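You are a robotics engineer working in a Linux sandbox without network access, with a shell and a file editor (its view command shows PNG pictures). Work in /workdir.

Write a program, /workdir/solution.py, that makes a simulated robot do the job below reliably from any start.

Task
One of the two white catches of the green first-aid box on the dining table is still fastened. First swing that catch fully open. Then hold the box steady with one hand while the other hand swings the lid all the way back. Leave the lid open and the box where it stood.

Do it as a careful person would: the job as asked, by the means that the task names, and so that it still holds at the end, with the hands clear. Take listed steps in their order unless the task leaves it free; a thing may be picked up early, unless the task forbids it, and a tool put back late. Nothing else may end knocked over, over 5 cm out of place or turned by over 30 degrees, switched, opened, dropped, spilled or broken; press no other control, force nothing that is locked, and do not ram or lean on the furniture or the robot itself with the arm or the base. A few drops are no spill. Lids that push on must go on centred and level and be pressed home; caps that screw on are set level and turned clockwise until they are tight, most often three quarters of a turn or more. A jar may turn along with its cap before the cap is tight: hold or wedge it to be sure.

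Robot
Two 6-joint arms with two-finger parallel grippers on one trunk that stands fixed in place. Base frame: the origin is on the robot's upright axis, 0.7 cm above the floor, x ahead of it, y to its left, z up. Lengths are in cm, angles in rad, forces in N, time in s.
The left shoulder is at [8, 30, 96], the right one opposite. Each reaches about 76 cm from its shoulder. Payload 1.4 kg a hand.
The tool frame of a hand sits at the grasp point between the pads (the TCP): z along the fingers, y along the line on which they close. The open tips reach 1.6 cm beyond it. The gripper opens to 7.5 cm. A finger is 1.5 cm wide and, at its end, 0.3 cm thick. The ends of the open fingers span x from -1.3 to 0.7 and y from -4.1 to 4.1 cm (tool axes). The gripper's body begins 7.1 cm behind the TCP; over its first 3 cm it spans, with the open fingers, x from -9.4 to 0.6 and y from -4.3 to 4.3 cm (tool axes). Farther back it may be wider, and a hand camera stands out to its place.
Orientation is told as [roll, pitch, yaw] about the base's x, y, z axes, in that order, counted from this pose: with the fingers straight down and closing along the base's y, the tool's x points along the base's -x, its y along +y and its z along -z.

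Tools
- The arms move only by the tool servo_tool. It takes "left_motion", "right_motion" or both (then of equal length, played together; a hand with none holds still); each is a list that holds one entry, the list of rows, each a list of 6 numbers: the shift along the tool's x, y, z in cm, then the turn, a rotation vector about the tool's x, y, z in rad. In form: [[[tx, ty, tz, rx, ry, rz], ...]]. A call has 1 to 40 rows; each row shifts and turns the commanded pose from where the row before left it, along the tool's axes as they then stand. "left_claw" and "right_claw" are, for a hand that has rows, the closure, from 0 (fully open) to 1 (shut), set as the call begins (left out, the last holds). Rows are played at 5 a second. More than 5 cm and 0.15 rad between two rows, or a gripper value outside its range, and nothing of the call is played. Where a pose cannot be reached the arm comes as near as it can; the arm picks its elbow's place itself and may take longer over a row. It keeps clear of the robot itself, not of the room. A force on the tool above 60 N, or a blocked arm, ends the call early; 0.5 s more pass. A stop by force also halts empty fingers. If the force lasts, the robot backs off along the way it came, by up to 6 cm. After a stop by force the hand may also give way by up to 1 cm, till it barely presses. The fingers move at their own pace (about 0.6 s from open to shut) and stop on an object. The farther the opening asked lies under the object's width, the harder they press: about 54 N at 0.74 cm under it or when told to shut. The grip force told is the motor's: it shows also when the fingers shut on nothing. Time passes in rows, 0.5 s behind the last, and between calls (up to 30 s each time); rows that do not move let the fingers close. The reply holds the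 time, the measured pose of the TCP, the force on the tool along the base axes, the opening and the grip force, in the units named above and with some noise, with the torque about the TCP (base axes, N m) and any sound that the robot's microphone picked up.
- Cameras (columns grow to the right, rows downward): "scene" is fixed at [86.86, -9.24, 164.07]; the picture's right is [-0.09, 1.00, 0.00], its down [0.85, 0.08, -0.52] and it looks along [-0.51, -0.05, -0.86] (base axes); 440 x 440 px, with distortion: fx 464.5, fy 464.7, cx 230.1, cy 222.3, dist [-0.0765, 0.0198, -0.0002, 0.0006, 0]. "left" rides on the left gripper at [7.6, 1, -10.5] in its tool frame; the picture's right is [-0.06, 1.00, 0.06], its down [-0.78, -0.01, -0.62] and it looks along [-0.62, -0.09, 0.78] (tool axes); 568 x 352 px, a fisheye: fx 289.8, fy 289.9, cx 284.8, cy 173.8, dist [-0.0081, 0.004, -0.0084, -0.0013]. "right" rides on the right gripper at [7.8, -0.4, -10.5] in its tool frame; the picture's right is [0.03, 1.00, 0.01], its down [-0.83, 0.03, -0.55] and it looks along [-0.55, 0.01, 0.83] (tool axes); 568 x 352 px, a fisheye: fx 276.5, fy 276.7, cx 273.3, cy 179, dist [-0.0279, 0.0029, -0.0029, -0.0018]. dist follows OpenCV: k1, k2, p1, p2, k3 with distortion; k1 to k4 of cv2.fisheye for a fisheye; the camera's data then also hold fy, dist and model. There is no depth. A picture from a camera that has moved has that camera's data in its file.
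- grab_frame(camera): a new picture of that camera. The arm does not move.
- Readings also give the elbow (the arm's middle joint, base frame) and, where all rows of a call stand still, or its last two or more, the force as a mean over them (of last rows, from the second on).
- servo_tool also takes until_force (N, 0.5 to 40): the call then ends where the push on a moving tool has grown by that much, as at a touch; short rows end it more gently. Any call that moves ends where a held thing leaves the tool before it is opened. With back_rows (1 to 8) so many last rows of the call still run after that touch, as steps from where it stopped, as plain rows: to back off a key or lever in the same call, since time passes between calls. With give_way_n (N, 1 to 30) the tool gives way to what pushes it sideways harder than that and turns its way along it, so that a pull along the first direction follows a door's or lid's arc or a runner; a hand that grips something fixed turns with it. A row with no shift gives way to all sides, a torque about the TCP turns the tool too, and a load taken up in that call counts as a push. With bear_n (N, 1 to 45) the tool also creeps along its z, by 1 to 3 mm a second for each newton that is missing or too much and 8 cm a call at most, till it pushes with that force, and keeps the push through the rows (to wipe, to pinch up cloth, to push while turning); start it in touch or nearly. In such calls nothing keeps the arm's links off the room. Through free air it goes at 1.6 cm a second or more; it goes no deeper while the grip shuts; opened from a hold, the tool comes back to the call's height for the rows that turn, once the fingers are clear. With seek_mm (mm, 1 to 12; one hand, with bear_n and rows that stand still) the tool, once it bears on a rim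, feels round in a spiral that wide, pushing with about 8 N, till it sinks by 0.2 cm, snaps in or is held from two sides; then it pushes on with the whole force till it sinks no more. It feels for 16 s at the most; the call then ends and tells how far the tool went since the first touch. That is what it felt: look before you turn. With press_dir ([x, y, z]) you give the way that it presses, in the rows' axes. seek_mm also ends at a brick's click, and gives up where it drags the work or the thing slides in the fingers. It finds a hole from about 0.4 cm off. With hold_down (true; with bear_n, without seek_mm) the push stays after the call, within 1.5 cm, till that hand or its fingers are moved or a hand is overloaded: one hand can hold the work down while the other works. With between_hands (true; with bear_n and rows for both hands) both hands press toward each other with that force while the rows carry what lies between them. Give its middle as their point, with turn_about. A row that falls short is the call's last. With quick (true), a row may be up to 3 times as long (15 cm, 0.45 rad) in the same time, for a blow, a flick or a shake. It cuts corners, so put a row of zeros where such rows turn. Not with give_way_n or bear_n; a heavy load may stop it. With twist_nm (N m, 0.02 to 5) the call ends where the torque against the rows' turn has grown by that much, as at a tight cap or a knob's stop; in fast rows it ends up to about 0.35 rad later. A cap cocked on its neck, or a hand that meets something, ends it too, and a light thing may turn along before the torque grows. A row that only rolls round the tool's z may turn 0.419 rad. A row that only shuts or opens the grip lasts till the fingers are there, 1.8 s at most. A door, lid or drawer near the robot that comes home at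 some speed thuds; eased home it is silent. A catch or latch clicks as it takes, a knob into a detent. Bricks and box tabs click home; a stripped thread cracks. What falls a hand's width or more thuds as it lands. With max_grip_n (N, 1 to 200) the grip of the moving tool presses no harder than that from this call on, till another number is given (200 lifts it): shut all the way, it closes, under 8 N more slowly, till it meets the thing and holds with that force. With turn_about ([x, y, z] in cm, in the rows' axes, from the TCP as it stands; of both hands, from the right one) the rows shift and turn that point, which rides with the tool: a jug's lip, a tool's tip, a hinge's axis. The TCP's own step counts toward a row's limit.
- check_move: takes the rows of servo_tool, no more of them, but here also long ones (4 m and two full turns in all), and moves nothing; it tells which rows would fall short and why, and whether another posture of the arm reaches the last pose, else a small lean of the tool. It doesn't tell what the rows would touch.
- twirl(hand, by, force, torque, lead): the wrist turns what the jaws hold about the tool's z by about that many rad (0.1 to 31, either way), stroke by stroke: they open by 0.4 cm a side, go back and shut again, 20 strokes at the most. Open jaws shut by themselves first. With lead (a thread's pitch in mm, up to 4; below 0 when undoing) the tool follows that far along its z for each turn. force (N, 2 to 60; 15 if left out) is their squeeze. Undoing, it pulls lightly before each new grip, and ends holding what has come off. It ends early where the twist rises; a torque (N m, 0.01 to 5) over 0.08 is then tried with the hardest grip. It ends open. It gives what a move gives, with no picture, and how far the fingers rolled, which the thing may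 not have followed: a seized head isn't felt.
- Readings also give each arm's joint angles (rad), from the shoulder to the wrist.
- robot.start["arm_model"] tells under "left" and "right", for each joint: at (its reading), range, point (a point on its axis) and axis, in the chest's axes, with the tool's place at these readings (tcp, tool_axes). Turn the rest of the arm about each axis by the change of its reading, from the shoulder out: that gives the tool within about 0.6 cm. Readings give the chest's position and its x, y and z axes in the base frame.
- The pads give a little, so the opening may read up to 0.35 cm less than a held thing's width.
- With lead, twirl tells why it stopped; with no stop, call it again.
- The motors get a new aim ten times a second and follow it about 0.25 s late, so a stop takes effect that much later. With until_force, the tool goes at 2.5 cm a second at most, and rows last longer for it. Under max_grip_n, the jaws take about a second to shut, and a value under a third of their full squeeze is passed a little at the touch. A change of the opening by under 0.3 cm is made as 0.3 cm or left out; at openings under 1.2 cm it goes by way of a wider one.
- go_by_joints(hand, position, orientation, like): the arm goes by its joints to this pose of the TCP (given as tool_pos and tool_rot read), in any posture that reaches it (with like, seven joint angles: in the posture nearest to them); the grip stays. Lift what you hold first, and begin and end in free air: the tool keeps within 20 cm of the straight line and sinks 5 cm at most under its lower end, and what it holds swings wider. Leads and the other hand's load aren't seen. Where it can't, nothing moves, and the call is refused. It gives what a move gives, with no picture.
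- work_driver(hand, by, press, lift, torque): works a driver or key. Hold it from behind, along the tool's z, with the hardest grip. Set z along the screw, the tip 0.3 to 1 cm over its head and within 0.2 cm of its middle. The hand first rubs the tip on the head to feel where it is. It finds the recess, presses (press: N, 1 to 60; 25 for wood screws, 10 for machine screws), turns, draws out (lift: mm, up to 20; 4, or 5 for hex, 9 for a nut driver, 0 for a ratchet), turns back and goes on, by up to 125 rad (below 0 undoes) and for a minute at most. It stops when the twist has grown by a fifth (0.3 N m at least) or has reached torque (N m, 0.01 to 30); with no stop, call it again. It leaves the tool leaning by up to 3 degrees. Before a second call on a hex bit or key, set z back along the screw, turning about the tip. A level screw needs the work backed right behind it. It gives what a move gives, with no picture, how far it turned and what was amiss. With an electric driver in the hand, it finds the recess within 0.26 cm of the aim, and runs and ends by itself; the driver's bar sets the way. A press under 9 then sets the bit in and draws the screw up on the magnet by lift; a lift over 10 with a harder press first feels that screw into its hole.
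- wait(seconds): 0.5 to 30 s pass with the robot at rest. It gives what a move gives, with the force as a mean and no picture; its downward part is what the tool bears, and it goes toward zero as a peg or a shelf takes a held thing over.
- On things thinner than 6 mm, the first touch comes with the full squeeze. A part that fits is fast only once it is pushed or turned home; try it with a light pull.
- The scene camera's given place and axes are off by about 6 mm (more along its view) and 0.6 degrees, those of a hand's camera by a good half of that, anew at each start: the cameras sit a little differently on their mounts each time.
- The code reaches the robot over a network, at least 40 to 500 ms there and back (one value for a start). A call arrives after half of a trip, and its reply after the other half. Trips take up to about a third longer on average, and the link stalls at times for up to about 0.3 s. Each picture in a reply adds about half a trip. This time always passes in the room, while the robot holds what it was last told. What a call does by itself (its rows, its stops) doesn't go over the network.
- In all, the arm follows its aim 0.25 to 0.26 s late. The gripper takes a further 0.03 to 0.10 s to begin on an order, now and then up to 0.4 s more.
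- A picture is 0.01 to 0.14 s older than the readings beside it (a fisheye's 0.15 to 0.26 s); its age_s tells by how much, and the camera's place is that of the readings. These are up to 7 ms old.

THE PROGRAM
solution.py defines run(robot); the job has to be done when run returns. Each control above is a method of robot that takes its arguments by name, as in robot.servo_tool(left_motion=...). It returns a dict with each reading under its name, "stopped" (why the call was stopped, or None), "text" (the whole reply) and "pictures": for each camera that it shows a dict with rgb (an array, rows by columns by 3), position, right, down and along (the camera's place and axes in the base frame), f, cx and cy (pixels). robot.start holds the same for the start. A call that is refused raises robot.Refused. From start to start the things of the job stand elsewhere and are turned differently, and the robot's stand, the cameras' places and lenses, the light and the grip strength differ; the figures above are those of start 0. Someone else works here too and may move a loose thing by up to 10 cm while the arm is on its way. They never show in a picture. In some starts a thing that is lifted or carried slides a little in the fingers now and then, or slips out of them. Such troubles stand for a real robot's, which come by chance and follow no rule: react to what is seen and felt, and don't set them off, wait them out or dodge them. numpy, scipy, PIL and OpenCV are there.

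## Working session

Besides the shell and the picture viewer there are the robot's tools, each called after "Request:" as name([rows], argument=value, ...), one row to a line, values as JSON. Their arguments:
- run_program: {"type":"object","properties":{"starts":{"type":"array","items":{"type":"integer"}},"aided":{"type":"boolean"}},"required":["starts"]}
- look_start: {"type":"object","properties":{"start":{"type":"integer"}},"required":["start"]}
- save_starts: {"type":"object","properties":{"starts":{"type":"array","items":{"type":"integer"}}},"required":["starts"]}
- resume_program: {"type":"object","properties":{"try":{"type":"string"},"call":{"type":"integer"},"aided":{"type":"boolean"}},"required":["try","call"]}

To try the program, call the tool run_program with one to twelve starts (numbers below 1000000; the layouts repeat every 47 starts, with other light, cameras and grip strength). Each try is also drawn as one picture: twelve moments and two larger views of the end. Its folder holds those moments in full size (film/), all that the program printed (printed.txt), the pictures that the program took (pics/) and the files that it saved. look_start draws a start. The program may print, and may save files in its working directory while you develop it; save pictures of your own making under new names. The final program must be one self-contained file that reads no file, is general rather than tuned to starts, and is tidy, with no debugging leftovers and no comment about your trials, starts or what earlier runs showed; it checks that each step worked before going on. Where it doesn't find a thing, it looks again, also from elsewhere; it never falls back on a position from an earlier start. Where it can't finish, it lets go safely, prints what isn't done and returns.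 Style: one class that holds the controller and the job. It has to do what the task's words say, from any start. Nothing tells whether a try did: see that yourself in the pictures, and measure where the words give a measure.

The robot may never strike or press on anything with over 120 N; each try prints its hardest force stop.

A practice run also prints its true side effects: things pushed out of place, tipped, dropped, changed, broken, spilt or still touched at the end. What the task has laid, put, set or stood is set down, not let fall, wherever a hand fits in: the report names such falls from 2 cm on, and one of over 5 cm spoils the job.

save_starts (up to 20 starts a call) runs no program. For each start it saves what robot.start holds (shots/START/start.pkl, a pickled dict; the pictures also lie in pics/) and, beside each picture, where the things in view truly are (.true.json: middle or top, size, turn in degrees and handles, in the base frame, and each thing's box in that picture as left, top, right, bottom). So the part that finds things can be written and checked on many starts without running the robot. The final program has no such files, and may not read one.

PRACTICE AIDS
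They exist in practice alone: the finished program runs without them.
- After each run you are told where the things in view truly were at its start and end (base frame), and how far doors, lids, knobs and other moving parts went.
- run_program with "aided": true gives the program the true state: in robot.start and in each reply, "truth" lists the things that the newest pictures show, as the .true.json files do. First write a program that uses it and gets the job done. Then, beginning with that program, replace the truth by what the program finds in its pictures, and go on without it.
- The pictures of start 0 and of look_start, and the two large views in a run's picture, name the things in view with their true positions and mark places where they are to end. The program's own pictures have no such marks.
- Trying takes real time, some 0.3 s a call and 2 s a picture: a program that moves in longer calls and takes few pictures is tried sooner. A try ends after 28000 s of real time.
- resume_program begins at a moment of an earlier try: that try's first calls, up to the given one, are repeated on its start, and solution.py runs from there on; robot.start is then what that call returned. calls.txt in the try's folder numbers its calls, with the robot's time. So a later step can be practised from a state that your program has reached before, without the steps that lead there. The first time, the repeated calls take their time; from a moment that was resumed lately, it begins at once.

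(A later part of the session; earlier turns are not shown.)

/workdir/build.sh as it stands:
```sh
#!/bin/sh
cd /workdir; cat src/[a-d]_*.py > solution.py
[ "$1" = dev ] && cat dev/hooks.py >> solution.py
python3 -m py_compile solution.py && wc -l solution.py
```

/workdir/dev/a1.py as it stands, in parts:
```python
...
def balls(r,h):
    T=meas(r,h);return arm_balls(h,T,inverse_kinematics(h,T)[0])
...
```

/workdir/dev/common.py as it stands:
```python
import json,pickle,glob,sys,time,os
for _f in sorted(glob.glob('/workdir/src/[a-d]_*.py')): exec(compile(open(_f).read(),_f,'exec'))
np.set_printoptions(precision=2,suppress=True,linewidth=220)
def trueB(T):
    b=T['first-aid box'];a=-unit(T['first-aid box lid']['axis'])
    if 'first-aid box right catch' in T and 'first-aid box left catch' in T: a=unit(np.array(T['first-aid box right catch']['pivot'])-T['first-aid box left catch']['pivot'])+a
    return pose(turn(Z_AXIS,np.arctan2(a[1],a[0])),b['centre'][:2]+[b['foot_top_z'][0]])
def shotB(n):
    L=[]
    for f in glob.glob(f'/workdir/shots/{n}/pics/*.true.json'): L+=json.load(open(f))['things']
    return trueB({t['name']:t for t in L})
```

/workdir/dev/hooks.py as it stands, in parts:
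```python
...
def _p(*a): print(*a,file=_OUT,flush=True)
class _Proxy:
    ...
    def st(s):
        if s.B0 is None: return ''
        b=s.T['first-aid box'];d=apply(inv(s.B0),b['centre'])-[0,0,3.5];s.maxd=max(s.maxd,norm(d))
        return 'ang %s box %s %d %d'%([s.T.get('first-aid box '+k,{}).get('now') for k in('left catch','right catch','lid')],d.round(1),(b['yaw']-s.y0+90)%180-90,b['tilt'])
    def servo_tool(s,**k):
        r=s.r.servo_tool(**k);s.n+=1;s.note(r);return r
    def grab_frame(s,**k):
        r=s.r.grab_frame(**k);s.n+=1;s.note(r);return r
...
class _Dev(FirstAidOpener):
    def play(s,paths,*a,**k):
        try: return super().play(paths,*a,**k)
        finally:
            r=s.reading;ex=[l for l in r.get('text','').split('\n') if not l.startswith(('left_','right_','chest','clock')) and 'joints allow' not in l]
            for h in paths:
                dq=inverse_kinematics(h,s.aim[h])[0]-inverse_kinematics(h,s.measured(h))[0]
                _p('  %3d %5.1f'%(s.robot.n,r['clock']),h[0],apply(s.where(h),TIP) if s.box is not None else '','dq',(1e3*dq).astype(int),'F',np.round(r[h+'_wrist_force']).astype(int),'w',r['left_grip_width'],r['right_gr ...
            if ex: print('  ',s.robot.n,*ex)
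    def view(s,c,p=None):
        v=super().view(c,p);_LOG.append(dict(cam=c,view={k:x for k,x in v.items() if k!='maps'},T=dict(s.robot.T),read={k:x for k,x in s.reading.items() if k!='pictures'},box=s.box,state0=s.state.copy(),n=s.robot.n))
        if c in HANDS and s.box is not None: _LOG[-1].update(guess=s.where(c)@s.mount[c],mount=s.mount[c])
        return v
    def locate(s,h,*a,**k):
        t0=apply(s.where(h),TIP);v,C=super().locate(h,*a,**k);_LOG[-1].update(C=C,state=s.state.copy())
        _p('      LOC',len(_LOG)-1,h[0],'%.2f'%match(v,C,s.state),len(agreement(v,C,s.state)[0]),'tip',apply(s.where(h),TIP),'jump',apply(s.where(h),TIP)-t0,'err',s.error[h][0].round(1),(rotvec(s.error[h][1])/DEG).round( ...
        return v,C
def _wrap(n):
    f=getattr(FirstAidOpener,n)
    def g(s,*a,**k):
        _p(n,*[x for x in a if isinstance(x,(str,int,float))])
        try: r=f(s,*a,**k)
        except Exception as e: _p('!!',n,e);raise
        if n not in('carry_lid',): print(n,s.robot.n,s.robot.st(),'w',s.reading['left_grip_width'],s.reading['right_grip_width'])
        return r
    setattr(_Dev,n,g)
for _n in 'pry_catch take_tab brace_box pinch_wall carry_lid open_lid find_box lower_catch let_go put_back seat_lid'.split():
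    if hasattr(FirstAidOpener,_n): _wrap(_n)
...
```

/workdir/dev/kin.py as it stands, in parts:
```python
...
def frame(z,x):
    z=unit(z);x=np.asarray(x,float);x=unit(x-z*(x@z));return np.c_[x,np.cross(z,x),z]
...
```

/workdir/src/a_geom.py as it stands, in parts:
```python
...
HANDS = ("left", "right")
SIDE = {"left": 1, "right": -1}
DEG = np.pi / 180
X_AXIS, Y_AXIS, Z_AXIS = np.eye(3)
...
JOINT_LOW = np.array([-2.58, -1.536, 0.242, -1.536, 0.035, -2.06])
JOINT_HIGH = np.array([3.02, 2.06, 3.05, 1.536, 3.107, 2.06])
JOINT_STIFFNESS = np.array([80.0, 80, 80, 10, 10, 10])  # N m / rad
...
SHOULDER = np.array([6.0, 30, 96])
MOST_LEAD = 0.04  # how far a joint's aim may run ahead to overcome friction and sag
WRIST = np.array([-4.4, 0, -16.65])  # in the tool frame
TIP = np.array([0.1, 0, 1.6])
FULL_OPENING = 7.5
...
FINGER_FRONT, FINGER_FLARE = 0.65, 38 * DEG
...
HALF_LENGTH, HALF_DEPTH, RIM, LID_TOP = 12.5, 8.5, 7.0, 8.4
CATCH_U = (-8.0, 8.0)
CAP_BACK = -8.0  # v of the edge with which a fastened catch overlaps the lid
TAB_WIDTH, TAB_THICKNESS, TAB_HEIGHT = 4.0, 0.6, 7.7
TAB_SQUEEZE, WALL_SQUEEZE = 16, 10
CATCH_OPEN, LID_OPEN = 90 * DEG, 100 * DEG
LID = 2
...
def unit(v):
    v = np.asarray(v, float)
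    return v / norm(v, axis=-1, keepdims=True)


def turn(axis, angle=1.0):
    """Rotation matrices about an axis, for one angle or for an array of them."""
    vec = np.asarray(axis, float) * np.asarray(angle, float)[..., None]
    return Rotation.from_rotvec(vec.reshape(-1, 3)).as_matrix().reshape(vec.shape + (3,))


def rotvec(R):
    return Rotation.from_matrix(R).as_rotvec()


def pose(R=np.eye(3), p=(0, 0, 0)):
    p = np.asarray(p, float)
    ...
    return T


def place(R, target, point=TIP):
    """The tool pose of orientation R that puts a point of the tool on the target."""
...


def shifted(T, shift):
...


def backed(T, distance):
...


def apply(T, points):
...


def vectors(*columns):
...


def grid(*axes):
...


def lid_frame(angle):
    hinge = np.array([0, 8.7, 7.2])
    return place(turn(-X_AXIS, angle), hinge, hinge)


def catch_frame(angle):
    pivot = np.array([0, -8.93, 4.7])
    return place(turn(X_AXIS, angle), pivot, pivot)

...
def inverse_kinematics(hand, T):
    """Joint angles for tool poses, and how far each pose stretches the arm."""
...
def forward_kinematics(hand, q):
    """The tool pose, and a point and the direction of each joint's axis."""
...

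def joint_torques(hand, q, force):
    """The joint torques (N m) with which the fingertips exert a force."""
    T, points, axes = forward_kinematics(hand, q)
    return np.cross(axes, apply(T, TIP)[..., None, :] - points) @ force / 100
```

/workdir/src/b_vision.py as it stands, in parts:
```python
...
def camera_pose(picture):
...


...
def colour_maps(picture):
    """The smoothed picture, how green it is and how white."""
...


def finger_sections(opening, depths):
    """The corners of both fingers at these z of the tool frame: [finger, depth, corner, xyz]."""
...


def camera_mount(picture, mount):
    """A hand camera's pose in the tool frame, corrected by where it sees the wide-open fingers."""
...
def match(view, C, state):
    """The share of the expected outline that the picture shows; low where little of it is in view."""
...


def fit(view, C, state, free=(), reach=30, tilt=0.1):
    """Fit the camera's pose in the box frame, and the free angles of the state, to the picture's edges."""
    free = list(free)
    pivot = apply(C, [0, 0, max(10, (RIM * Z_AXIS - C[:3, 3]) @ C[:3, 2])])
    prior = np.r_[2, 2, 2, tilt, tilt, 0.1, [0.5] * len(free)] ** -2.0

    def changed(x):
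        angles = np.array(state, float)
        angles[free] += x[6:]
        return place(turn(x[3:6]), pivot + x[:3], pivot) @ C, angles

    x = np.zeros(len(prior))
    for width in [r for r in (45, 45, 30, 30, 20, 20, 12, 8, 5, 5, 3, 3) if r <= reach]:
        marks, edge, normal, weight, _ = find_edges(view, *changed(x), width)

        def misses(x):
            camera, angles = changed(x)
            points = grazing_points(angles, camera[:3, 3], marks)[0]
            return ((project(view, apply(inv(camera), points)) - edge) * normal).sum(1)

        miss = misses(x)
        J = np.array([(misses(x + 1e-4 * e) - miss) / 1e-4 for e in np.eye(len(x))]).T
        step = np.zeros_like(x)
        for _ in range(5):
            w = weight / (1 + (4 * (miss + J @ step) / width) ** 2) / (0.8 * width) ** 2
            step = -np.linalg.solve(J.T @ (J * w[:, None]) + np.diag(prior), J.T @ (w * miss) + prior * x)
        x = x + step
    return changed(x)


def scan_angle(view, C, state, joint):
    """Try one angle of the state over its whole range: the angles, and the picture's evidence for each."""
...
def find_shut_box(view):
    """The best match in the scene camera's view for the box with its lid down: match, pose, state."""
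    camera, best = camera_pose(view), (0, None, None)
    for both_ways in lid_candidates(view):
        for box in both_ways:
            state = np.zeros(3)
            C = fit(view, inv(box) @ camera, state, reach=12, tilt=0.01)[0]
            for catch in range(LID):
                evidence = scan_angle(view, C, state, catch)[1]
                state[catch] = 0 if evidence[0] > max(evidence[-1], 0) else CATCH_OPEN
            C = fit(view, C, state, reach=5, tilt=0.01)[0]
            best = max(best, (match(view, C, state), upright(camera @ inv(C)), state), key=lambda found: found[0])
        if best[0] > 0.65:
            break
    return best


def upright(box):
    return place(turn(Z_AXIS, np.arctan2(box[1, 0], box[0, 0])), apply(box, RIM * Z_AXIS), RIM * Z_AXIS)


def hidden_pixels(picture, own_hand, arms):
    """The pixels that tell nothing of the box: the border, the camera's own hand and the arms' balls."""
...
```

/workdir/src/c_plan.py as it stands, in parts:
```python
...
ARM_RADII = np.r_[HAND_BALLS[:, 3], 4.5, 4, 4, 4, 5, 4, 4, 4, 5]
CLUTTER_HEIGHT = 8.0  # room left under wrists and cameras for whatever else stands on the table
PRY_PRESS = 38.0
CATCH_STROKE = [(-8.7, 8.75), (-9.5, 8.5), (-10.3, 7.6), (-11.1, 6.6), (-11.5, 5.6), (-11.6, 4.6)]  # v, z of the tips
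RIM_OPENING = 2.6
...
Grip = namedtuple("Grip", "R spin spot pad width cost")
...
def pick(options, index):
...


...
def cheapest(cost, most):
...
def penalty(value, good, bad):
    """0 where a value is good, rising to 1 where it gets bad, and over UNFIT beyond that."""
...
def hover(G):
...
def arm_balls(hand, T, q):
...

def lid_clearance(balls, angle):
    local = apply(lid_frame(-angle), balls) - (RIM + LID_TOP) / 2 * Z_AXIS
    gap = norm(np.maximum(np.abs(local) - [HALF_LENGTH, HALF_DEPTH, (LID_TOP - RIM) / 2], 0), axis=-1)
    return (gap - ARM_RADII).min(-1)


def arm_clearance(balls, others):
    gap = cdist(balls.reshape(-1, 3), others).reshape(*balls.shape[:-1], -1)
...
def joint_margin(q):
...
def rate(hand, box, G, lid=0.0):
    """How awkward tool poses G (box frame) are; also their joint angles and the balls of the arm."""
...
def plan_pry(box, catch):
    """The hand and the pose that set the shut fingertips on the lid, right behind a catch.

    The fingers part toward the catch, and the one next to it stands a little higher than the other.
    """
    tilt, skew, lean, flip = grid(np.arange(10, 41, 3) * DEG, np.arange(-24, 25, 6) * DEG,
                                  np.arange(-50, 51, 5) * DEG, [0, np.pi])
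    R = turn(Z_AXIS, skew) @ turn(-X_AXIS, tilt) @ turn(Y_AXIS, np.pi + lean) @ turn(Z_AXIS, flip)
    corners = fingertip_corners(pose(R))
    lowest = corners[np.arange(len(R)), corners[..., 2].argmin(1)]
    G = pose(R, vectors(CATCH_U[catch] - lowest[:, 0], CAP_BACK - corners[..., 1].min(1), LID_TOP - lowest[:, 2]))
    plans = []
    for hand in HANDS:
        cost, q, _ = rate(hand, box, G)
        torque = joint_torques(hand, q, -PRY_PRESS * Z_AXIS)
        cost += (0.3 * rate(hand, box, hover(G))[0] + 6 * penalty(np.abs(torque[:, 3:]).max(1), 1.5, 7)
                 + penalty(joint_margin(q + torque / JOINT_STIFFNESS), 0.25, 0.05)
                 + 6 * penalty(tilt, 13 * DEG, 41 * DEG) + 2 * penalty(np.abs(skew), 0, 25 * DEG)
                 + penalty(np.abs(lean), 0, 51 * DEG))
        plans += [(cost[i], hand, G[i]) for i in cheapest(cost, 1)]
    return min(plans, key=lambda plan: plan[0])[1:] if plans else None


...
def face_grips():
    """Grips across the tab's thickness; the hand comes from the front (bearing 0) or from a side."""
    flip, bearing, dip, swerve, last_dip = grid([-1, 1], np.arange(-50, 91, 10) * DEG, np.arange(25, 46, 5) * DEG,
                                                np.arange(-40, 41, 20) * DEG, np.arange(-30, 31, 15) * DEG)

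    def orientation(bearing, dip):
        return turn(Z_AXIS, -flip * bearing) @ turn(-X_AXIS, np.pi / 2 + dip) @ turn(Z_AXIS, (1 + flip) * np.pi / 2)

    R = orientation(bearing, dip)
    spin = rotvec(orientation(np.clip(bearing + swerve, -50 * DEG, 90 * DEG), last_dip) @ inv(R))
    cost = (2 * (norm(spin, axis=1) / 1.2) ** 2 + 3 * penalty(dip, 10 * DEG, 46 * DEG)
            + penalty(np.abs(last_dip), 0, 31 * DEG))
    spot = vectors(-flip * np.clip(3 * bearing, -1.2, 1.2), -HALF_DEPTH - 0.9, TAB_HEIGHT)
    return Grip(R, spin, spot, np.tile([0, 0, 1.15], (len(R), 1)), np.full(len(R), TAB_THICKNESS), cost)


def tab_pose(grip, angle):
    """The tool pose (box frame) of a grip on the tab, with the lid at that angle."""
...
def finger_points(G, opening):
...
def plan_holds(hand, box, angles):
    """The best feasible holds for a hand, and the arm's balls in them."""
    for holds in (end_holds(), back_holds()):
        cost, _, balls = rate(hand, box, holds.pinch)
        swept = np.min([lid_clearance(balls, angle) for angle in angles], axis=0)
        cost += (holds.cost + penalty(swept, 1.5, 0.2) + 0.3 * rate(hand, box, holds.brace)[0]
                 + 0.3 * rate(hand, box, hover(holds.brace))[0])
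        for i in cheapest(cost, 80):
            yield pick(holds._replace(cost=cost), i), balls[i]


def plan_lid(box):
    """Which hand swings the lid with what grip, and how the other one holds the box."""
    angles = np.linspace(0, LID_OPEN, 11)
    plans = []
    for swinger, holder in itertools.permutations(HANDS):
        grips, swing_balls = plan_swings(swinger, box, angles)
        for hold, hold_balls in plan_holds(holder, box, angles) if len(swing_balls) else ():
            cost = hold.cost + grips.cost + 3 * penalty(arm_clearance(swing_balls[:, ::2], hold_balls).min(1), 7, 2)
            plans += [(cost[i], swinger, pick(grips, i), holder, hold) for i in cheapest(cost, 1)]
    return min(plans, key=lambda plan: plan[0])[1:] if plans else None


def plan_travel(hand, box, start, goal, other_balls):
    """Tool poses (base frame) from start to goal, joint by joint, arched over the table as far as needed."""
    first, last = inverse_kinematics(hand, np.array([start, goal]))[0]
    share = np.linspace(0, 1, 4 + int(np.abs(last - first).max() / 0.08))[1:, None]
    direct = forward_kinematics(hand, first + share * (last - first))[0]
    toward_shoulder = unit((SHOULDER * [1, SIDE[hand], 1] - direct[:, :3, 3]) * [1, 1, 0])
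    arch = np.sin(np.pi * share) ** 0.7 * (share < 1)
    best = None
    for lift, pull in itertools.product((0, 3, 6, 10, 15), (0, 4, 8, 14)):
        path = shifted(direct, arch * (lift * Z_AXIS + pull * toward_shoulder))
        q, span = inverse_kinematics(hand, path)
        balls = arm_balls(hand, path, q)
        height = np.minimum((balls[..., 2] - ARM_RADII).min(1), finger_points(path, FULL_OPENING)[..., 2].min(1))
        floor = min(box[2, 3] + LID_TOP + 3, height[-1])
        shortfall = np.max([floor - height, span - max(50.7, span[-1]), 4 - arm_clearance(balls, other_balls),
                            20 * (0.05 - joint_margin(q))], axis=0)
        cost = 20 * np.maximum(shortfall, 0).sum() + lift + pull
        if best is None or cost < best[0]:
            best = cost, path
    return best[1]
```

```bash
cd /workdir && python3 - <<'E'
p='src/c_plan.py';s=open(p).read()
s=s.replace('''    spot = vectors(-flip * np.clip(3 * bearing, -1.2, 1.2), -HALF_DEPTH - 0.9, TAB_HEIGHT)
    return Grip(R, spin, spot, np.tile([0, 0, 1.15], (len(R), 1)), np.full(len(R), TAB_THICKNESS), cost)
''','''    aside = np.sin(bearing)
    bite = 0.45 + 0.45 * aside ** 2
    stand_off = 0.15 + 0.22 * aside ** 2 + bite * np.cos(bearing) + FINGER_FRONT * np.abs(aside)
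    return Grip(R, spin, vectors(-0.6 * flip * aside, -HALF_DEPTH - stand_off, TAB_HEIGHT), vectors(0, 0, TIP[2] - bite),
                TAB_THICKNESS / np.cos(dip) + 2 * bite * np.tan(dip), cost)
''')
s=s.replace('''        cost += (holds.cost + penalty(swept, 1.5, 0.2) + 0.3 * rate(hand, box, holds.brace)[0]
                 + 0.3 * rate(hand, box, hover(holds.brace))[0])
        for i in cheapest(cost, 80):
            yield pick(holds._replace(cost=cost), i), balls[i]
''','''        hover_cost, _, hover_balls = rate(hand, box, hover(holds.brace))
        cost += holds.cost + penalty(swept, 1.5, 0.2) + 0.3 * rate(hand, box, holds.brace)[0] + 0.3 * hover_cost
        for i in cheapest(cost, 80):
            yield pick(holds._replace(cost=cost), i), balls[i], hover_balls[i]
''')
s=s.replace('''        for hold, hold_balls in plan_holds(holder, box, angles) if len(swing_balls) else ():
            cost = hold.cost + grips.cost + 3 * penalty(arm_clearance(swing_balls[:, ::2], hold_balls).min(1), 7, 2)
''','''        for hold, hold_balls, hover_balls in plan_holds(holder, box, angles) if len(swing_balls) else ():
            gap = np.c_[arm_clearance(swing_balls[:, ::2], hold_balls), arm_clearance(swing_balls[:, 0], hover_balls)]
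            cost = hold.cost + grips.cost + 4 * penalty(gap.min(1), 8, 3.5)
''')
open(p,'w').write(s)
E
cat > dev/p1.py <<'E'
exec(open('/workdir/dev/common.py').read())
for n in map(int,sys.argv[1:]) if sys.argv[1:] else range(40):
    B=shotB(n);t=time.time();r=plan_lid(B)
    print(n,B[:2,3].round().astype(int),int(np.degrees(np.arctan2(B[1,0],B[0,0]))),end=' ')
    if not r: print('NONE');continue
    sw,g,ho,h=r
    hb=rate(ho,B,h.pinch)[2];gap=min(arm_clearance(rate(sw,B,tab_pose(g,a))[2],hb) for a in np.linspace(0,LID_OPEN,21))
    print(sw[0],'END' if g.width>3.9 else 'FACE dip %d'%round(-np.arcsin(g.R[2,2])/DEG),'z',g.R[:,2].round(1),'spin',(g.spin/DEG).round().astype(int),'%.1f'%g.cost,'hold',apply(h.pinch,TIP)[:2].round().astype(int),'crack %.0f'%(h.crack/DEG),'%.1f'%h.cost,'gap %.1f'%gap)
E
python3 dev/p1.py | sed -E 's/ +/ /g'
```

```text
0 [ 50 -13] -20 r END z [ 0. 0.6 -0.8] spin [120 0 0] 3.0 hold [-12 -6] crack 14 1.3 gap 10.1
1 [51 0] -177 l END z [ 0. 0.6 -0.8] spin [140 0 0] 4.0 hold [12 -6] crack 12 1.0 gap 9.5
2 [50 -1] 172 r END z [-0.3 -0.5 -0.8] spin [40 0 0] 3.6 hold [12 -4] crack 17 1.3 gap 7.0
3 [46 2] -111 l END z [ 0. 0.6 -0.8] spin [120 0 0] 3.1 hold [12 -6] crack 13 1.0 gap 10.0
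4 [49 11] -168 l END z [ 0. 0.5 -0.8] spin [130 0 0] 3.4 hold [12 -4] crack 14 1.5 gap 9.7
5 [47 -2] 158 r END z [-0.1 -0.5 -0.8] spin [40 0 0] 2.3 hold [12 -6] crack 12 0.9 gap 7.7
6 [55 10] -34 r END z [ 0. 0.6 -0.8] spin [150 0 0] 6.4 hold [-12 -6] crack 12 0.9 gap 9.6
7 [48 2] 148 r END z [ 0. -0.6 -0.8] spin [50 0 0] 5.2 hold [12 -6] crack 12 0.9 gap 8.9
8 [55 5] 84 l END z [-0.1 -0.6 -0.8] spin [48 0 0] 7.8 hold [-12 -2] crack 15 1.4 gap 11.1
9 [ 57 -12] 45 r FACE dip 25 z [ 0.9 0.2 -0.4] spin [ 20 -35 38] 3.1 hold [-10 10] crack 100 17.8 gap 7.9
10 [51 -2] 63 r FACE dip 25 z [ 0.9 0.2 -0.4] spin [ 3 -9 20] 2.1 hold [12 0] crack 34 6.5 gap 16.3
11 [54 -2] -27 r END z [ 0. 0.6 -0.8] spin [140 0 0] 4.1 hold [-12 -6] crack 12 0.9 gap 9.5
12 [59 1] 52 r FACE dip 30 z [ 0.9 0. -0.5] spin [ 3 -15 20] 3.7 hold [10 10] crack 100 20.0 gap 15.9
13 [55 -2] -178 l END z [ 0. 0.6 -0.8] spin [150 0 0] 6.4 hold [12 -6] crack 14 1.0 gap 9.3
14 [47 2] 34 l END z [ 0. -0.6 -0.8] spin [50 0 0] 2.4 hold [-12 -6] crack 12 0.9 gap 9.0
15 [47 10] 167 l FACE dip 25 z [-0.3 0.9 -0.4] spin [22 13 20] 1.7 hold [12 0] crack 30 3.7 gap 3.6
16 [48 7] 118 l FACE dip 25 z [-0.9 0.2 -0.4] spin [ 3 9 -20] 1.8 hold [-12 -2] crack 27 5.4 gap 17.4
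17 [57 -2] -113 l END z [ 0. 0.6 -0.8] spin [150 0 0] 5.1 hold [12 -6] crack 13 1.0 gap 10.2
18 [58 -5] 168 r END z [-0.3 -0.6 -0.8] spin [44 0 0] 8.1 hold [12 -6] crack 11 1.2 gap 6.9
19 [51 11] 151 l FACE dip 30 z [-0.7 0.6 -0.5] spin [0 0 0] 2.0 hold [12 4] crack 35 7.0 gap 5.5
20 [53 2] 70 l END z [-0.1 -0.6 -0.8] spin [52 0 0] 8.3 hold [-12 -6] crack 12 0.9 gap 10.2
21 [55 10] 42 l END z [ 0.1 -0.6 -0.8] spin [44 0 0] 4.6 hold [-12 -6] crack 12 0.9 gap 7.6
22 [53 8] -179 l FACE dip 25 z [-0.2 0.9 -0.4] spin [35 20 38] 3.0 hold [12 0] crack 18 1.7 gap 7.1
23 [54 3] 41 r FACE dip 40 z [ 0.7 0.3 -0.6] spin [ 13 -22 20] 3.0 hold [-12 2] crack 23 4.0 gap 3.8
24 [51 10] -84 l END z [ 0. 0.6 -0.8] spin [120 0 0] 3.3 hold [12 -6] crack 13 1.0 gap 10.0
25 [53 7] 53 l END z [ 0. -0.6 -0.8] spin [50 0 0] 5.0 hold [-12 -6] crack 12 0.9 gap 8.9
26 [54 -5] 130 r END z [ 0. -0.6 -0.8] spin [50 0 0] 6.5 hold [12 -6] crack 12 0.9 gap 8.9
27 [ 60 -12] -59 r END z [ 0. 0.6 -0.8] spin [140 0 0] 4.1 hold [-12 -6] crack 13 1.0 gap 10.0
28 [57 -4] 43 r FACE dip 25 z [ 0.9 0.2 -0.4] spin [ 13 -22 39] 2.4 hold [-10 10] crack 100 17.8 gap 6.3
29 [54 -7] 26 r FACE dip 25 z [ 0.6 0.7 -0.4] spin [ 19 -16 0] 2.9 hold [-12 2] crack 23 4.0 gap 6.4
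30 [56 -5] -57 r END z [ 0. 0.6 -0.8] spin [140 0 0] 4.0 hold [-12 -6] crack 13 1.0 gap 10.0
31 [44 0] -28 r END z [ 0. 0.6 -0.8] spin [120 0 0] 3.0 hold [-12 0] crack 27 3.0 gap 13.2
32 [52 14] 88 l END z [ 0. -0.6 -0.8] spin [60 0 0] 2.4 hold [-12 -2] crack 15 1.4 gap 9.9
33 [51 5] 84 l END z [ 0. -0.6 -0.8] spin [70 0 0] 4.4 hold [-12 -6] crack 14 1.0 gap 8.9
34 [48 10] 56 l END z [ 0. -0.5 -0.8] spin [60 0 0] 1.5 hold [-12 -6] crack 12 0.9 gap 9.0
35 [52 -7] -157 l END z [ 0. 0.6 -0.8] spin [150 0 0] 4.9 hold [12 -6] crack 12 1.0 gap 9.5
36 [56 3] -143 l END z [ 0. 0.6 -0.8] spin [140 0 0] 4.4 hold [12 -6] crack 12 0.9 gap 9.5
37 [46 5] 46 l END z [ 0. -0.5 -0.8] spin [60 0 0] 1.5 hold [-12 -6] crack 12 0.9 gap 9.0
38 [ 55 -11] 148 r END z [-0.1 -0.6 -0.8] spin [44 0 0] 4.6 hold [12 -6] crack 12 0.9 gap 7.6
39 [44 6] 22 l END z [ 0. -0.5 -0.9] spin [50 0 0] 1.1 hold [-12 -6] crack 12 1.1 gap 9.1
```

```bash
cd /workdir && python3 - <<'E'
p='src/a_geom.py';s=open(p).read()
s=s.replace('''MOST_LEAD = 0.04  # how far a joint's aim may run ahead to overcome friction and sag
''','''JOINT_FRICTION = np.array([3, 10, 9, 6, 5, 5]) / 1000  # how far the aims run ahead of moving joints, at least
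MOST_LEAD, MOST_STRAIN = 0.045, 0.34  # how far they may run ahead in free air, and when pressing
MOST_SPAN = 50.9  # from the shoulder to the end of the forearm
''')
s=s.replace("TAB_SQUEEZE, WALL_SQUEEZE = 16, 10\n","")
s=s.replace('''def joint_torques(''','''def within_reach(hand, T):
    """Tool poses, pointed farther outward about their fingertips where they would overstretch the arm."""
    tip = apply(T, TIP)
    axis = unit(np.cross(tip - apply(T, WRIST), tip - SHOULDER * [1, SIDE[hand], 1]))
    for _ in range(8):
        excess = np.clip(inverse_kinematics(hand, T)[1] - MOST_SPAN, 0, 1)
        T = place(turn(axis, excess / 25) @ T[..., :3, :3], tip)
    return T


def joint_torques(''')
open(p,'w').write(s)

p='src/b_vision.py';s=open(p).read()
s=s.replace('''def fit(view, C, state, free=(), reach=30, tilt=0.1):''','''def fit(view, C, state, free=(), reach=12):''')
s=s.replace('''np.r_[2, 2, 2, tilt, tilt, 0.1,''','''np.r_[2, 2, 2, view["tilt"], view["tilt"], 0.1,''')
s=s.replace(''', reach=12, tilt=0.01)[0]''',''')[0]''').replace(''', reach=5, tilt=0.01)''',''', reach=5)''')
s=s.replace('''"""The best match in the scene camera's view for the box''','''"""The best match in a view from above for the box''')
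s=s.replace('''def upright(box):''','''def follow_box(view, box, state):
    """The best match for a box that stands near a known pose, with its lid at any angle: match, pose, state."""
    camera, best = camera_pose(view), (-1,)
    for lid in (state[LID], *np.linspace(0, LID_OPEN, 11)):
        C, angles = fit(view, inv(box) @ camera, [*state[:LID], lid], [LID])
        best = max(best, (match(view, C, angles), upright(camera @ inv(C)), angles), key=lambda found: found[0])
        if best[0] > 0.8:
            break
    quality, seen, angles = best
    sight = seen[:3, 3] - camera[:3, 3]
    return quality, shifted(seen, sight * (box[2, 3] - seen[2, 3]) / sight[2]), angles


def upright(box):''')
open(p,'w').write(s)

p='src/c_plan.py';s=open(p).read()
s=s.replace("PRY_PRESS = 38.0\n","PRY_PRESSES = (14, 24, 36, 48)\nSQUEEZE = 12\n")
s=s.replace("grid(np.arange(10, 41, 3) * DEG","grid(np.arange(14, 25, 2) * DEG")
s=s.replace("-PRY_PRESS * Z_AXIS","-PRY_PRESSES[2] * Z_AXIS")
s=s.replace("6 * penalty(tilt, 13 * DEG, 41 * DEG)","penalty(np.abs(tilt - 16 * DEG), 0, 9 * DEG)")
s=s.replace("def plan_travel(hand, box, start, goal, other_balls):","def plan_travel(hand, box, lid, start, goal, other_balls):")
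s=s.replace("np.array([start, goal]))[0]\n    share","within_reach(hand, np.array([start, goal])))[0]\n    share")
s=s.replace('''        shortfall = np.max([floor - height, span - max(50.7, span[-1]), 4 - arm_clearance(balls, other_balls),
                            20 * (0.05 - joint_margin(q))], axis=0)
''','''        lid_gap = np.minimum(lid_clearance(apply(inv(box), balls), lid), lid_clearance(apply(inv(box), fingers), lid, 0))
        shortfall = np.max([floor - height, min(3, lid_gap[0], lid_gap[-1]) - lid_gap, span - MOST_SPAN,
                            5 - arm_clearance(balls, other_balls), 20 * (0.05 - joint_margin(q))], axis=0)
''')
s=s.replace('''        balls = arm_balls(hand, path, q)
        height = np.minimum((balls[..., 2] - ARM_RADII).min(1), finger_points(path, FULL_OPENING)[..., 2].min(1))
''','''        balls, fingers = arm_balls(hand, path, q), finger_points(path, FULL_OPENING)
        height = np.minimum((balls[..., 2] - ARM_RADII).min(1), fingers[..., 2].min(1))
''')
s=s.replace("def lid_clearance(balls, angle):","def lid_clearance(balls, angle, radii=ARM_RADII):").replace("return (gap - ARM_RADII).min(-1)\n\n\ndef arm_cl","return (gap - radii).min(-1)\n\n\ndef arm_cl")
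open(p,'w').write(s)
E
cat > src/d_job.py <<'E'
# ---------------------------------------------------------------- the job

def motion_rows(start, path, step):
    """servo_tool rows that lead from a pose through the poses of a path."""
    rows = []
    for goal in path:
        spin, shift = rotvec(start[:3, :3].T @ goal[:3, :3]), goal[:3, 3] - start[:3, 3]
        share = np.linspace(0, 1, 2 + int(max(norm(shift) / step, norm(spin) / 0.14)))
        poses = pose(start[:3, :3] @ turn(spin, share), start[:3, 3] + share[:, None] * shift)
        steps = inv(poses[:-1]) @ poses[1:]
        rows += np.c_[steps[:, :3, 3], rotvec(steps[:, :3, :3])].tolist()
        start = goal
    return rows


def displacement(box, other):
    """How far the box's corners lie apart in two poses, at most."""
    corners = vectors(*grid([-HALF_LENGTH, HALF_LENGTH], [-HALF_DEPTH, HALF_DEPTH], [0]))
    return norm(apply(box, corners) - apply(other, corners), axis=1).max()


def require(condition, trouble):
    if not condition:
        raise RuntimeError(trouble)


class FirstAidOpener:
    """Drives the two soft arms by their cameras, and does the job with them."""

    def __init__(self, robot):
        self.robot = robot
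        self.troubles = (RuntimeError, robot.Refused)
        self.reading = robot.start
        self.aim = {hand: self.measured(hand) for hand in HANDS}
        self.rest_pose = {hand: shifted(self.aim[hand], [-5, 9 * SIDE[hand], 7]) for hand in HANDS}
        self.mount = {}
        for hand in HANDS:
            picture = robot.start["pictures"][hand]
            self.mount[hand] = camera_mount(picture, inv(self.aim[hand]) @ camera_pose(picture))
        # Where a hand truly is, against its readings: a shift (base frame) and a turn (tool frame).
        self.error = {hand: (np.zeros(3), np.eye(3)) for hand in HANDS}
        self.at_box = []
        self.box = self.origin = None
        self.state = np.zeros(3)

    # ---- readings

    def measured(self, hand):
        R = Rotation.from_euler("xyz", self.reading[f"{hand}_tool_rot"]).as_matrix() @ np.diag([-1.0, 1, -1])
        return pose(R, self.reading[f"{hand}_tool_pos"])

    def opening(self, hand):
        return self.reading[f"{hand}_grip_width"]

    def holds(self, hand):
        return self.opening(hand) > 0.25 and abs(self.reading[f"{hand}_gripper_force"]) > 3

    def balls(self, hand):
        T = self.measured(hand)
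        return arm_balls(hand, T, inverse_kinematics(hand, T)[0])

    def where(self, hand):
        """The hand's true pose in the box frame."""
        shift, twist = self.error[hand]
        return inv(self.box) @ shifted(self.measured(hand) @ pose(twist), shift)

    def as_read(self, hand, G):
        """What the readings tell when the hand truly is at G of the box frame."""
        shift, twist = self.error[hand]
        return within_reach(hand, shifted(self.box @ G, -shift) @ pose(twist.T))

    def miss(self, hand, G):
        return apply(self.where(hand), TIP) - apply(G, TIP)

    # ---- motion

    def play(self, paths, step=1.0, rest=1, **options):
        """Lead the aims of one or both hands along their paths (base frame); False if a grip gave on the way."""
        rows = {hand: motion_rows(self.aim[hand], path, step) for hand, path in paths.items()}
        count = max(map(len, rows.values())) + rest
        rows = {hand: own + [[0.0] * 6] * (count - len(own)) for hand, own in rows.items()}
        for first in range(0, count, 40):
            chunk = {hand: own[first:first + 40] for hand, own in rows.items()}
            self.reading = self.robot.servo_tool(**{f"{hand}_motion": [own] for hand, own in chunk.items()}, **options)
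            stop = self.reading["stopped"]
            if stop:
                self.aim = {hand: self.measured(hand) for hand in HANDS}
                require("left the tool" in stop, stop)
                return False
            for hand, own in chunk.items():
                for row in own:
                    self.aim[hand] = self.aim[hand] @ pose(turn(row[3:]), row[:3])
                if f"{hand} hand out of reach" in self.reading["text"]:
                    self.aim[hand] = self.measured(hand)
        return True

    def grip(self, hand, opening, force=200, rest=3):
        self.play({hand: []}, rest=rest, max_grip_n=force, **{f"{hand}_claw": max(0, 1 - opening / FULL_OPENING)})

    def squeeze(self, hand):
        """Shut the fingers gently, and let what they hold settle between them."""
        self.grip(hand, 0, SQUEEZE)
        self.play({hand: []}, rest=3)

    def travel(self, hand, goal, opening=FULL_OPENING):
        other, = set(HANDS) - {hand}
        path = plan_travel(hand, self.box, self.state[LID], self.aim[hand], goal, self.balls(other))
        self.play({hand: path}, step=3, rest=3, max_grip_n=200, **{f"{hand}_claw": 1 - opening / FULL_OPENING})

    def aims_for(self, hand, path):
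        """Aims for a path (box frame), with the lead that each joint needs against friction and sag."""
        q, aim = inverse_kinematics(hand, np.array([self.measured(hand), self.aim[hand]]))[0]
        lead, aims = np.clip(aim - q, -MOST_LEAD, MOST_LEAD), []
        for goal in inverse_kinematics(hand, self.as_read(hand, np.array(path)))[0]:
            lead = np.clip(lead + 4 * (goal - q), np.minimum(lead, -JOINT_FRICTION), np.maximum(lead, JOINT_FRICTION))
            aims.append(np.clip(goal + lead, JOINT_LOW + 0.01, JOINT_HIGH - 0.01))
            q = goal
        return forward_kinematics(hand, aims)[0]

    def move(self, hand, *path, step=1.0):
        return self.play({hand: self.aims_for(hand, path)}, step)

    def settle(self, hand, G, tolerance=0.12, tries=4):
        for _ in range(tries):
            self.move(hand, G)
            if norm(self.miss(hand, G)) < tolerance:
                break

    def approach(self, hand, G, tolerance):
        """Bring the fingertips to a pose, and check by the hand's camera that they got there."""
        for _ in range(3):
            self.settle(hand, G, tolerance * 0.6)
            self.locate(hand)
            if norm(self.miss(hand, G)) < tolerance:
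                return
        require(norm(self.miss(hand, G)) < 2.5 * tolerance, f"the {hand} hand does not get to its place")

    def arrive(self, hand, G, opening=FULL_OPENING):
        """Travel to a pose over the box, and check that the box is still there."""
        self.at_box.append(hand)
        self.travel(hand, self.as_read(hand, G), opening)
        expected = self.box
        self.track_box()
        require(displacement(self.box, expected) < 3, "the box has been moved")
        self.locate(hand)

    def press(self, hand, force):
        """Aim beyond where the hand is, so that the joints' springs press the fingertips down."""
        q = inverse_kinematics(hand, self.measured(hand))[0]
        strain = joint_torques(hand, q, -Z_AXIS) / JOINT_STIFFNESS
        goal = q + strain * min(force, MOST_STRAIN / np.abs(strain).max())
        steps = np.linspace(inverse_kinematics(hand, self.aim[hand])[0], goal, 5)[1:]
        self.play({hand: forward_kinematics(hand, steps)[0]}, step=1.5)

    def withdraw(self, hand):
        """Let go, draw the fingers straight back and take the hand to its resting place."""
        if self.holds(hand):
            self.grip(hand, self.opening(hand) + 1.6)
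        here = self.where(hand)
        self.move(hand, *[backed(here, distance) for distance in (1, 2, 3)], hover(here))
        self.travel(hand, self.rest_pose[hand], min(self.opening(hand), FULL_OPENING))
        self.at_box.remove(hand)

    # ---- looking

    def view(self, camera, picture=None):
        picture = picture or self.robot.grab_frame(camera=camera)["pictures"][camera]
        own_hand = (self.mount[camera], self.opening(camera)) if camera in HANDS else None
        arms = []
        for hand in set(HANDS) - {camera}:
            fingers = finger_sections(self.opening(hand), np.array([1, -0.5, -2.5])).mean(2).reshape(-1, 3)
            arms += [(self.balls(hand), ARM_RADII), (apply(self.measured(hand), fingers), [0.3, 0.8, 1.5] * 2)]
        return dict(picture, maps=colour_maps(picture), hidden=hidden_pixels(picture, own_hand, arms),
                    slack=2.5 if own_hand else 1.2, tilt=0.1 if own_hand else 0.01)

    def locate(self, hand, joint=None):
        """Find the hand against the box by its camera, and with that the angle of a catch or of the lid."""
        view, guess = self.view(hand), self.where(hand) @ self.mount[hand]
        best = (-1,)
        for reach, nudge in [(20, 0 * X_AXIS), (45, 0 * X_AXIS), *[(30, n) for n in 1.5 * np.r_[np.eye(3), -np.eye(3)]]]:
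            C, state = fit(view, shifted(guess, nudge), self.state, [LID] if joint == LID else [], reach)
            best = max(best, (match(view, C, state), C, state), key=lambda found: found[0])
            if best[0] > 0.75:
                break
        _, C, state = best
        if joint not in (None, LID):
            angles, evidence = scan_angle(view, C, state, joint)
            state[joint] = angles[evidence.argmax()]
            C, state = fit(view, C, state, [joint], 8)
        true, read = self.box @ C @ inv(self.mount[hand]), self.measured(hand)
        shift, twist = true[:3, 3] - read[:3, 3], read[:3, :3].T @ true[:3, :3]
        require(match(view, C, state) > 0.5 and norm(shift) < 5 and norm(rotvec(twist)) < 14 * DEG,
                f"the {hand} camera does not see the box where it should be")
        self.error[hand], self.state = (shift, twist), np.clip(state, 0, [CATCH_OPEN, CATCH_OPEN, LID_OPEN])

    def track_box(self):
        """Follow the box and its lid by the scene camera; False if it does not see them well."""
        quality, box, state = follow_box(self.view("scene"), self.box, self.state)
        if quality > 0.7:
            self.box, self.state[LID] = box, np.clip(state[LID], 0, LID_OPEN)
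        return quality > 0.7

    def find_box(self, picture=None):
        quality, box, state = find_shut_box(self.view("scene", picture))
        require(quality > 0.7, "the first-aid box is not to be seen")
        self.box, self.origin, self.state = box, box, state

    # ---- the catch

    def pry_catch(self, hand, G, force):
        """Pin the box down with one fingertip on its lid, and let the other finger push the catch off it."""
        self.approach(hand, shifted(G, [0, 0.7, 1.2]), 0.4)
        self.approach(hand, shifted(G, [0, 0.25, 0.35]), 0.2)
        self.settle(hand, shifted(G, [0, 0.03, 0.05]), tries=3)
        for push in (5, 0.6 * force, force):
            self.press(hand, push)
        self.grip(hand, 2.2)
        for push in (0.4 * force, 0):
            self.press(hand, push)
        self.move(hand, shifted(self.where(hand), 1.5 * Z_AXIS), hover(G))

    def lower_catch(self, hand, G, catch):
        """Lead the shut fingertips down between the lid and the loose catch, which swings it to its stop."""
        arc = place(G[:3, :3], vectors(CATCH_U[catch], *np.transpose(CATCH_STROKE)))
        self.approach(hand, shifted(arc[0], 0.6 * Z_AXIS), 0.3)
        self.settle(hand, arc[0], 0.2)
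        self.move(hand, *arc[1:-1], step=0.5)
        self.settle(hand, arc[-1], 0.25, tries=2)
        self.move(hand, shifted(arc[-1], [0, 0.4, 4]), hover(G))

    def open_catch(self, catch):
        plan = plan_pry(self.box, catch)
        require(plan, "the catch is out of reach")
        hand, G = plan
        self.arrive(hand, hover(G))
        presses = iter(PRY_PRESSES)
        for _ in range(len(PRY_PRESSES) + 2):
            loose = self.state[catch] > 10 * DEG
            self.grip(hand, 0)
            if loose:
                self.lower_catch(hand, G, catch)
            else:
                self.pry_catch(hand, G, next(presses, PRY_PRESSES[-1]))
            self.grip(hand, FULL_OPENING)
            self.locate(hand, catch)
            if loose and self.catch_is_open(catch):
                break
        self.withdraw(hand)

    # ---- the lid

    def take_tab(self, hand, grip):
        lid = lid_frame(self.state[LID])
        G = inv(lid) @ tab_pose(grip, self.state[LID])
        self.arrive(hand, lid @ shifted(hover(G), -Y_AXIS), grip.width + 2.2)
        for _ in range(2):
            self.approach(hand, lid @ shifted(G, [0, -1.3, 0.3]), 0.4)
            self.approach(hand, lid @ G, 0.2)
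            self.squeeze(hand)
            if self.holds(hand):
                return
            self.move(hand, shifted(self.where(hand), -1.8 * lid[:3, 1]))
            self.grip(hand, grip.width + 2.2)
            self.track_box()
            self.locate(hand)
        raise RuntimeError("the fingers do not get the lid's tab")

    def brace_box(self, hand, hold):
        self.arrive(hand, hover(hold.brace))
        self.grip(hand, 0)
        self.approach(hand, shifted(hold.brace, 0.8 * hold.normal), 0.4)
        self.settle(hand, shifted(hold.brace, -0.15 * hold.normal), tries=2)
        self.locate(hand)

    def pinch_wall(self, hand, hold):
        for _ in range(2):
            self.move(hand, shifted(backed(hold.pinch, 2), 0.3 * hold.normal))
            self.grip(hand, RIM_OPENING, rest=2)
            self.locate(hand, LID)
            self.approach(hand, hold.pinch, 0.25)
            self.squeeze(hand)
            if self.holds(hand):
                return
        raise RuntimeError("the fingers do not get the box's wall")

    def carry_lid(self, hand, grip, end, holder=None, push=None):
        """Lead the tab along its arc in stages, each from where the scene camera sees it."""
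        anchor = self.box
        for _ in range(10):
            start = self.state[LID]
            if abs(min(end, LID_OPEN) - start) < 1.5 * DEG:
                return
            goal = np.clip(end, start - 22 * DEG, start + 22 * DEG)
            angles = np.linspace(start, goal, 3 + int(abs(goal - start) / (0.6 * DEG)))[1:]
            paths = {hand: self.aims_for(hand, [inv(self.box) @ anchor @ tab_pose(grip, angle) for angle in angles])}
            if holder:
                paths[holder] = self.aims_for(holder, shifted(self.where(holder), np.outer(angles - start, push)))
            self.play(paths, step=2)
            require(self.holds(hand), "the lid's tab has slipped out of the fingers")
            self.state[LID] = np.clip(arc_angle(apply(self.where(hand), grip.pad)) - arc_angle(grip.spot), 0, LID_OPEN)
            if self.track_box():
                gap = apply(tab_pose(grip, self.state[LID]), grip.pad) - apply(self.where(hand), grip.pad)
                self.error[hand] = self.error[hand][0] + self.box[:3, :3] @ gap, self.error[hand][1]
        raise RuntimeError("the lid does not follow the hand")

    def open_lid(self):
        plan = plan_lid(self.box)
        require(plan, "the lid is out of reach")
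        swinger, grip, holder, hold = plan
        self.take_tab(swinger, grip)
        self.brace_box(holder, hold)
        self.locate(swinger)
        self.carry_lid(swinger, grip, max(hold.crack + 2 * DEG, self.state[LID]), holder, -1.0 * hold.normal)
        if hold.crack < LID_OPEN:
            self.pinch_wall(holder, hold)
            self.carry_lid(swinger, grip, LID_OPEN + 2 * DEG)
        self.withdraw(swinger)
        self.withdraw(holder)

    # ---- the whole

    def catch_is_open(self, catch):
        return self.state[catch] > CATCH_OPEN - 6 * DEG

    def do_job(self):
        self.find_box(self.reading["pictures"]["scene"])
        for catch in range(LID):
            if not self.catch_is_open(catch):
                self.open_catch(catch)
                require(self.catch_is_open(catch), "catch")
        self.track_box()
        self.open_lid()
        self.track_box()


def run(robot):
    FirstAidOpener(robot).do_job()
E
python3 - <<'E'
p='/workdir/src/a_geom.py';s=open(p).read()
s=s.replace('''def lid_frame(angle):
    hinge = np.array([0, 8.7, 7.2])
    return place(turn(-X_AXIS, angle), hinge, hinge)
''','''def lid_frame(angle):
    return place(turn(-X_AXIS, angle), HINGE, HINGE)


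def arc_angle(point):
    """The angle at which a point of the box frame stands about the lid's hinge."""
    return np.arctan2(point[2] - HINGE[2], HINGE[1] - point[1])
''').replace("CATCH_U = (","HINGE = np.array([0, 8.7, 7.2])\nCATCH_U = (")
open(p,'w').write(s)
p='/workdir/dev/hooks.py';s=open(p).read()
s=s.replace('''v,C=super().locate(h,*a,**k);_LOG''','''super().locate(h,*a,**k);v=s.lastview;C=s.where(h)@s.mount[h];_LOG''').replace("        return v,C\n",'''    def track_box(s):
        ok=super().track_box();v=s.lastview;D=inv(s.origin)@s.box
        _p('      TRK',len(_LOG)-1,ok,'%.2f'%_Q[0],D[:2,3],'%.1f'%(rotvec(D[:3,:3])[2]/DEG),'lid %.1f'%(s.state[LID]/DEG))
        return ok
_Q=[0];_fb=follow_box
def follow_box(*a):
    r=_fb(*a);_Q[0]=r[0];return r
''').replace("v=super().view(c,p);","s.lastview=v=super().view(c,p);")
s=s.replace("if n not in('carry_lid',): print(n,","if n in('pry_catch','take_tab','pinch_wall'): print(n,").replace("let_go put_back","withdraw let_go put_back")
s=s.replace("'w',r['left_grip_width'],r['right_grip_width'],s.robot.st(),*ex)","'w',r[h+'_grip_width'],'%dN'%r[h+'_gripper_force'],s.robot.st(),*ex)")
open(p,'w').write(s)
E
./build.sh dev
```

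```text
1113 solution.py
```

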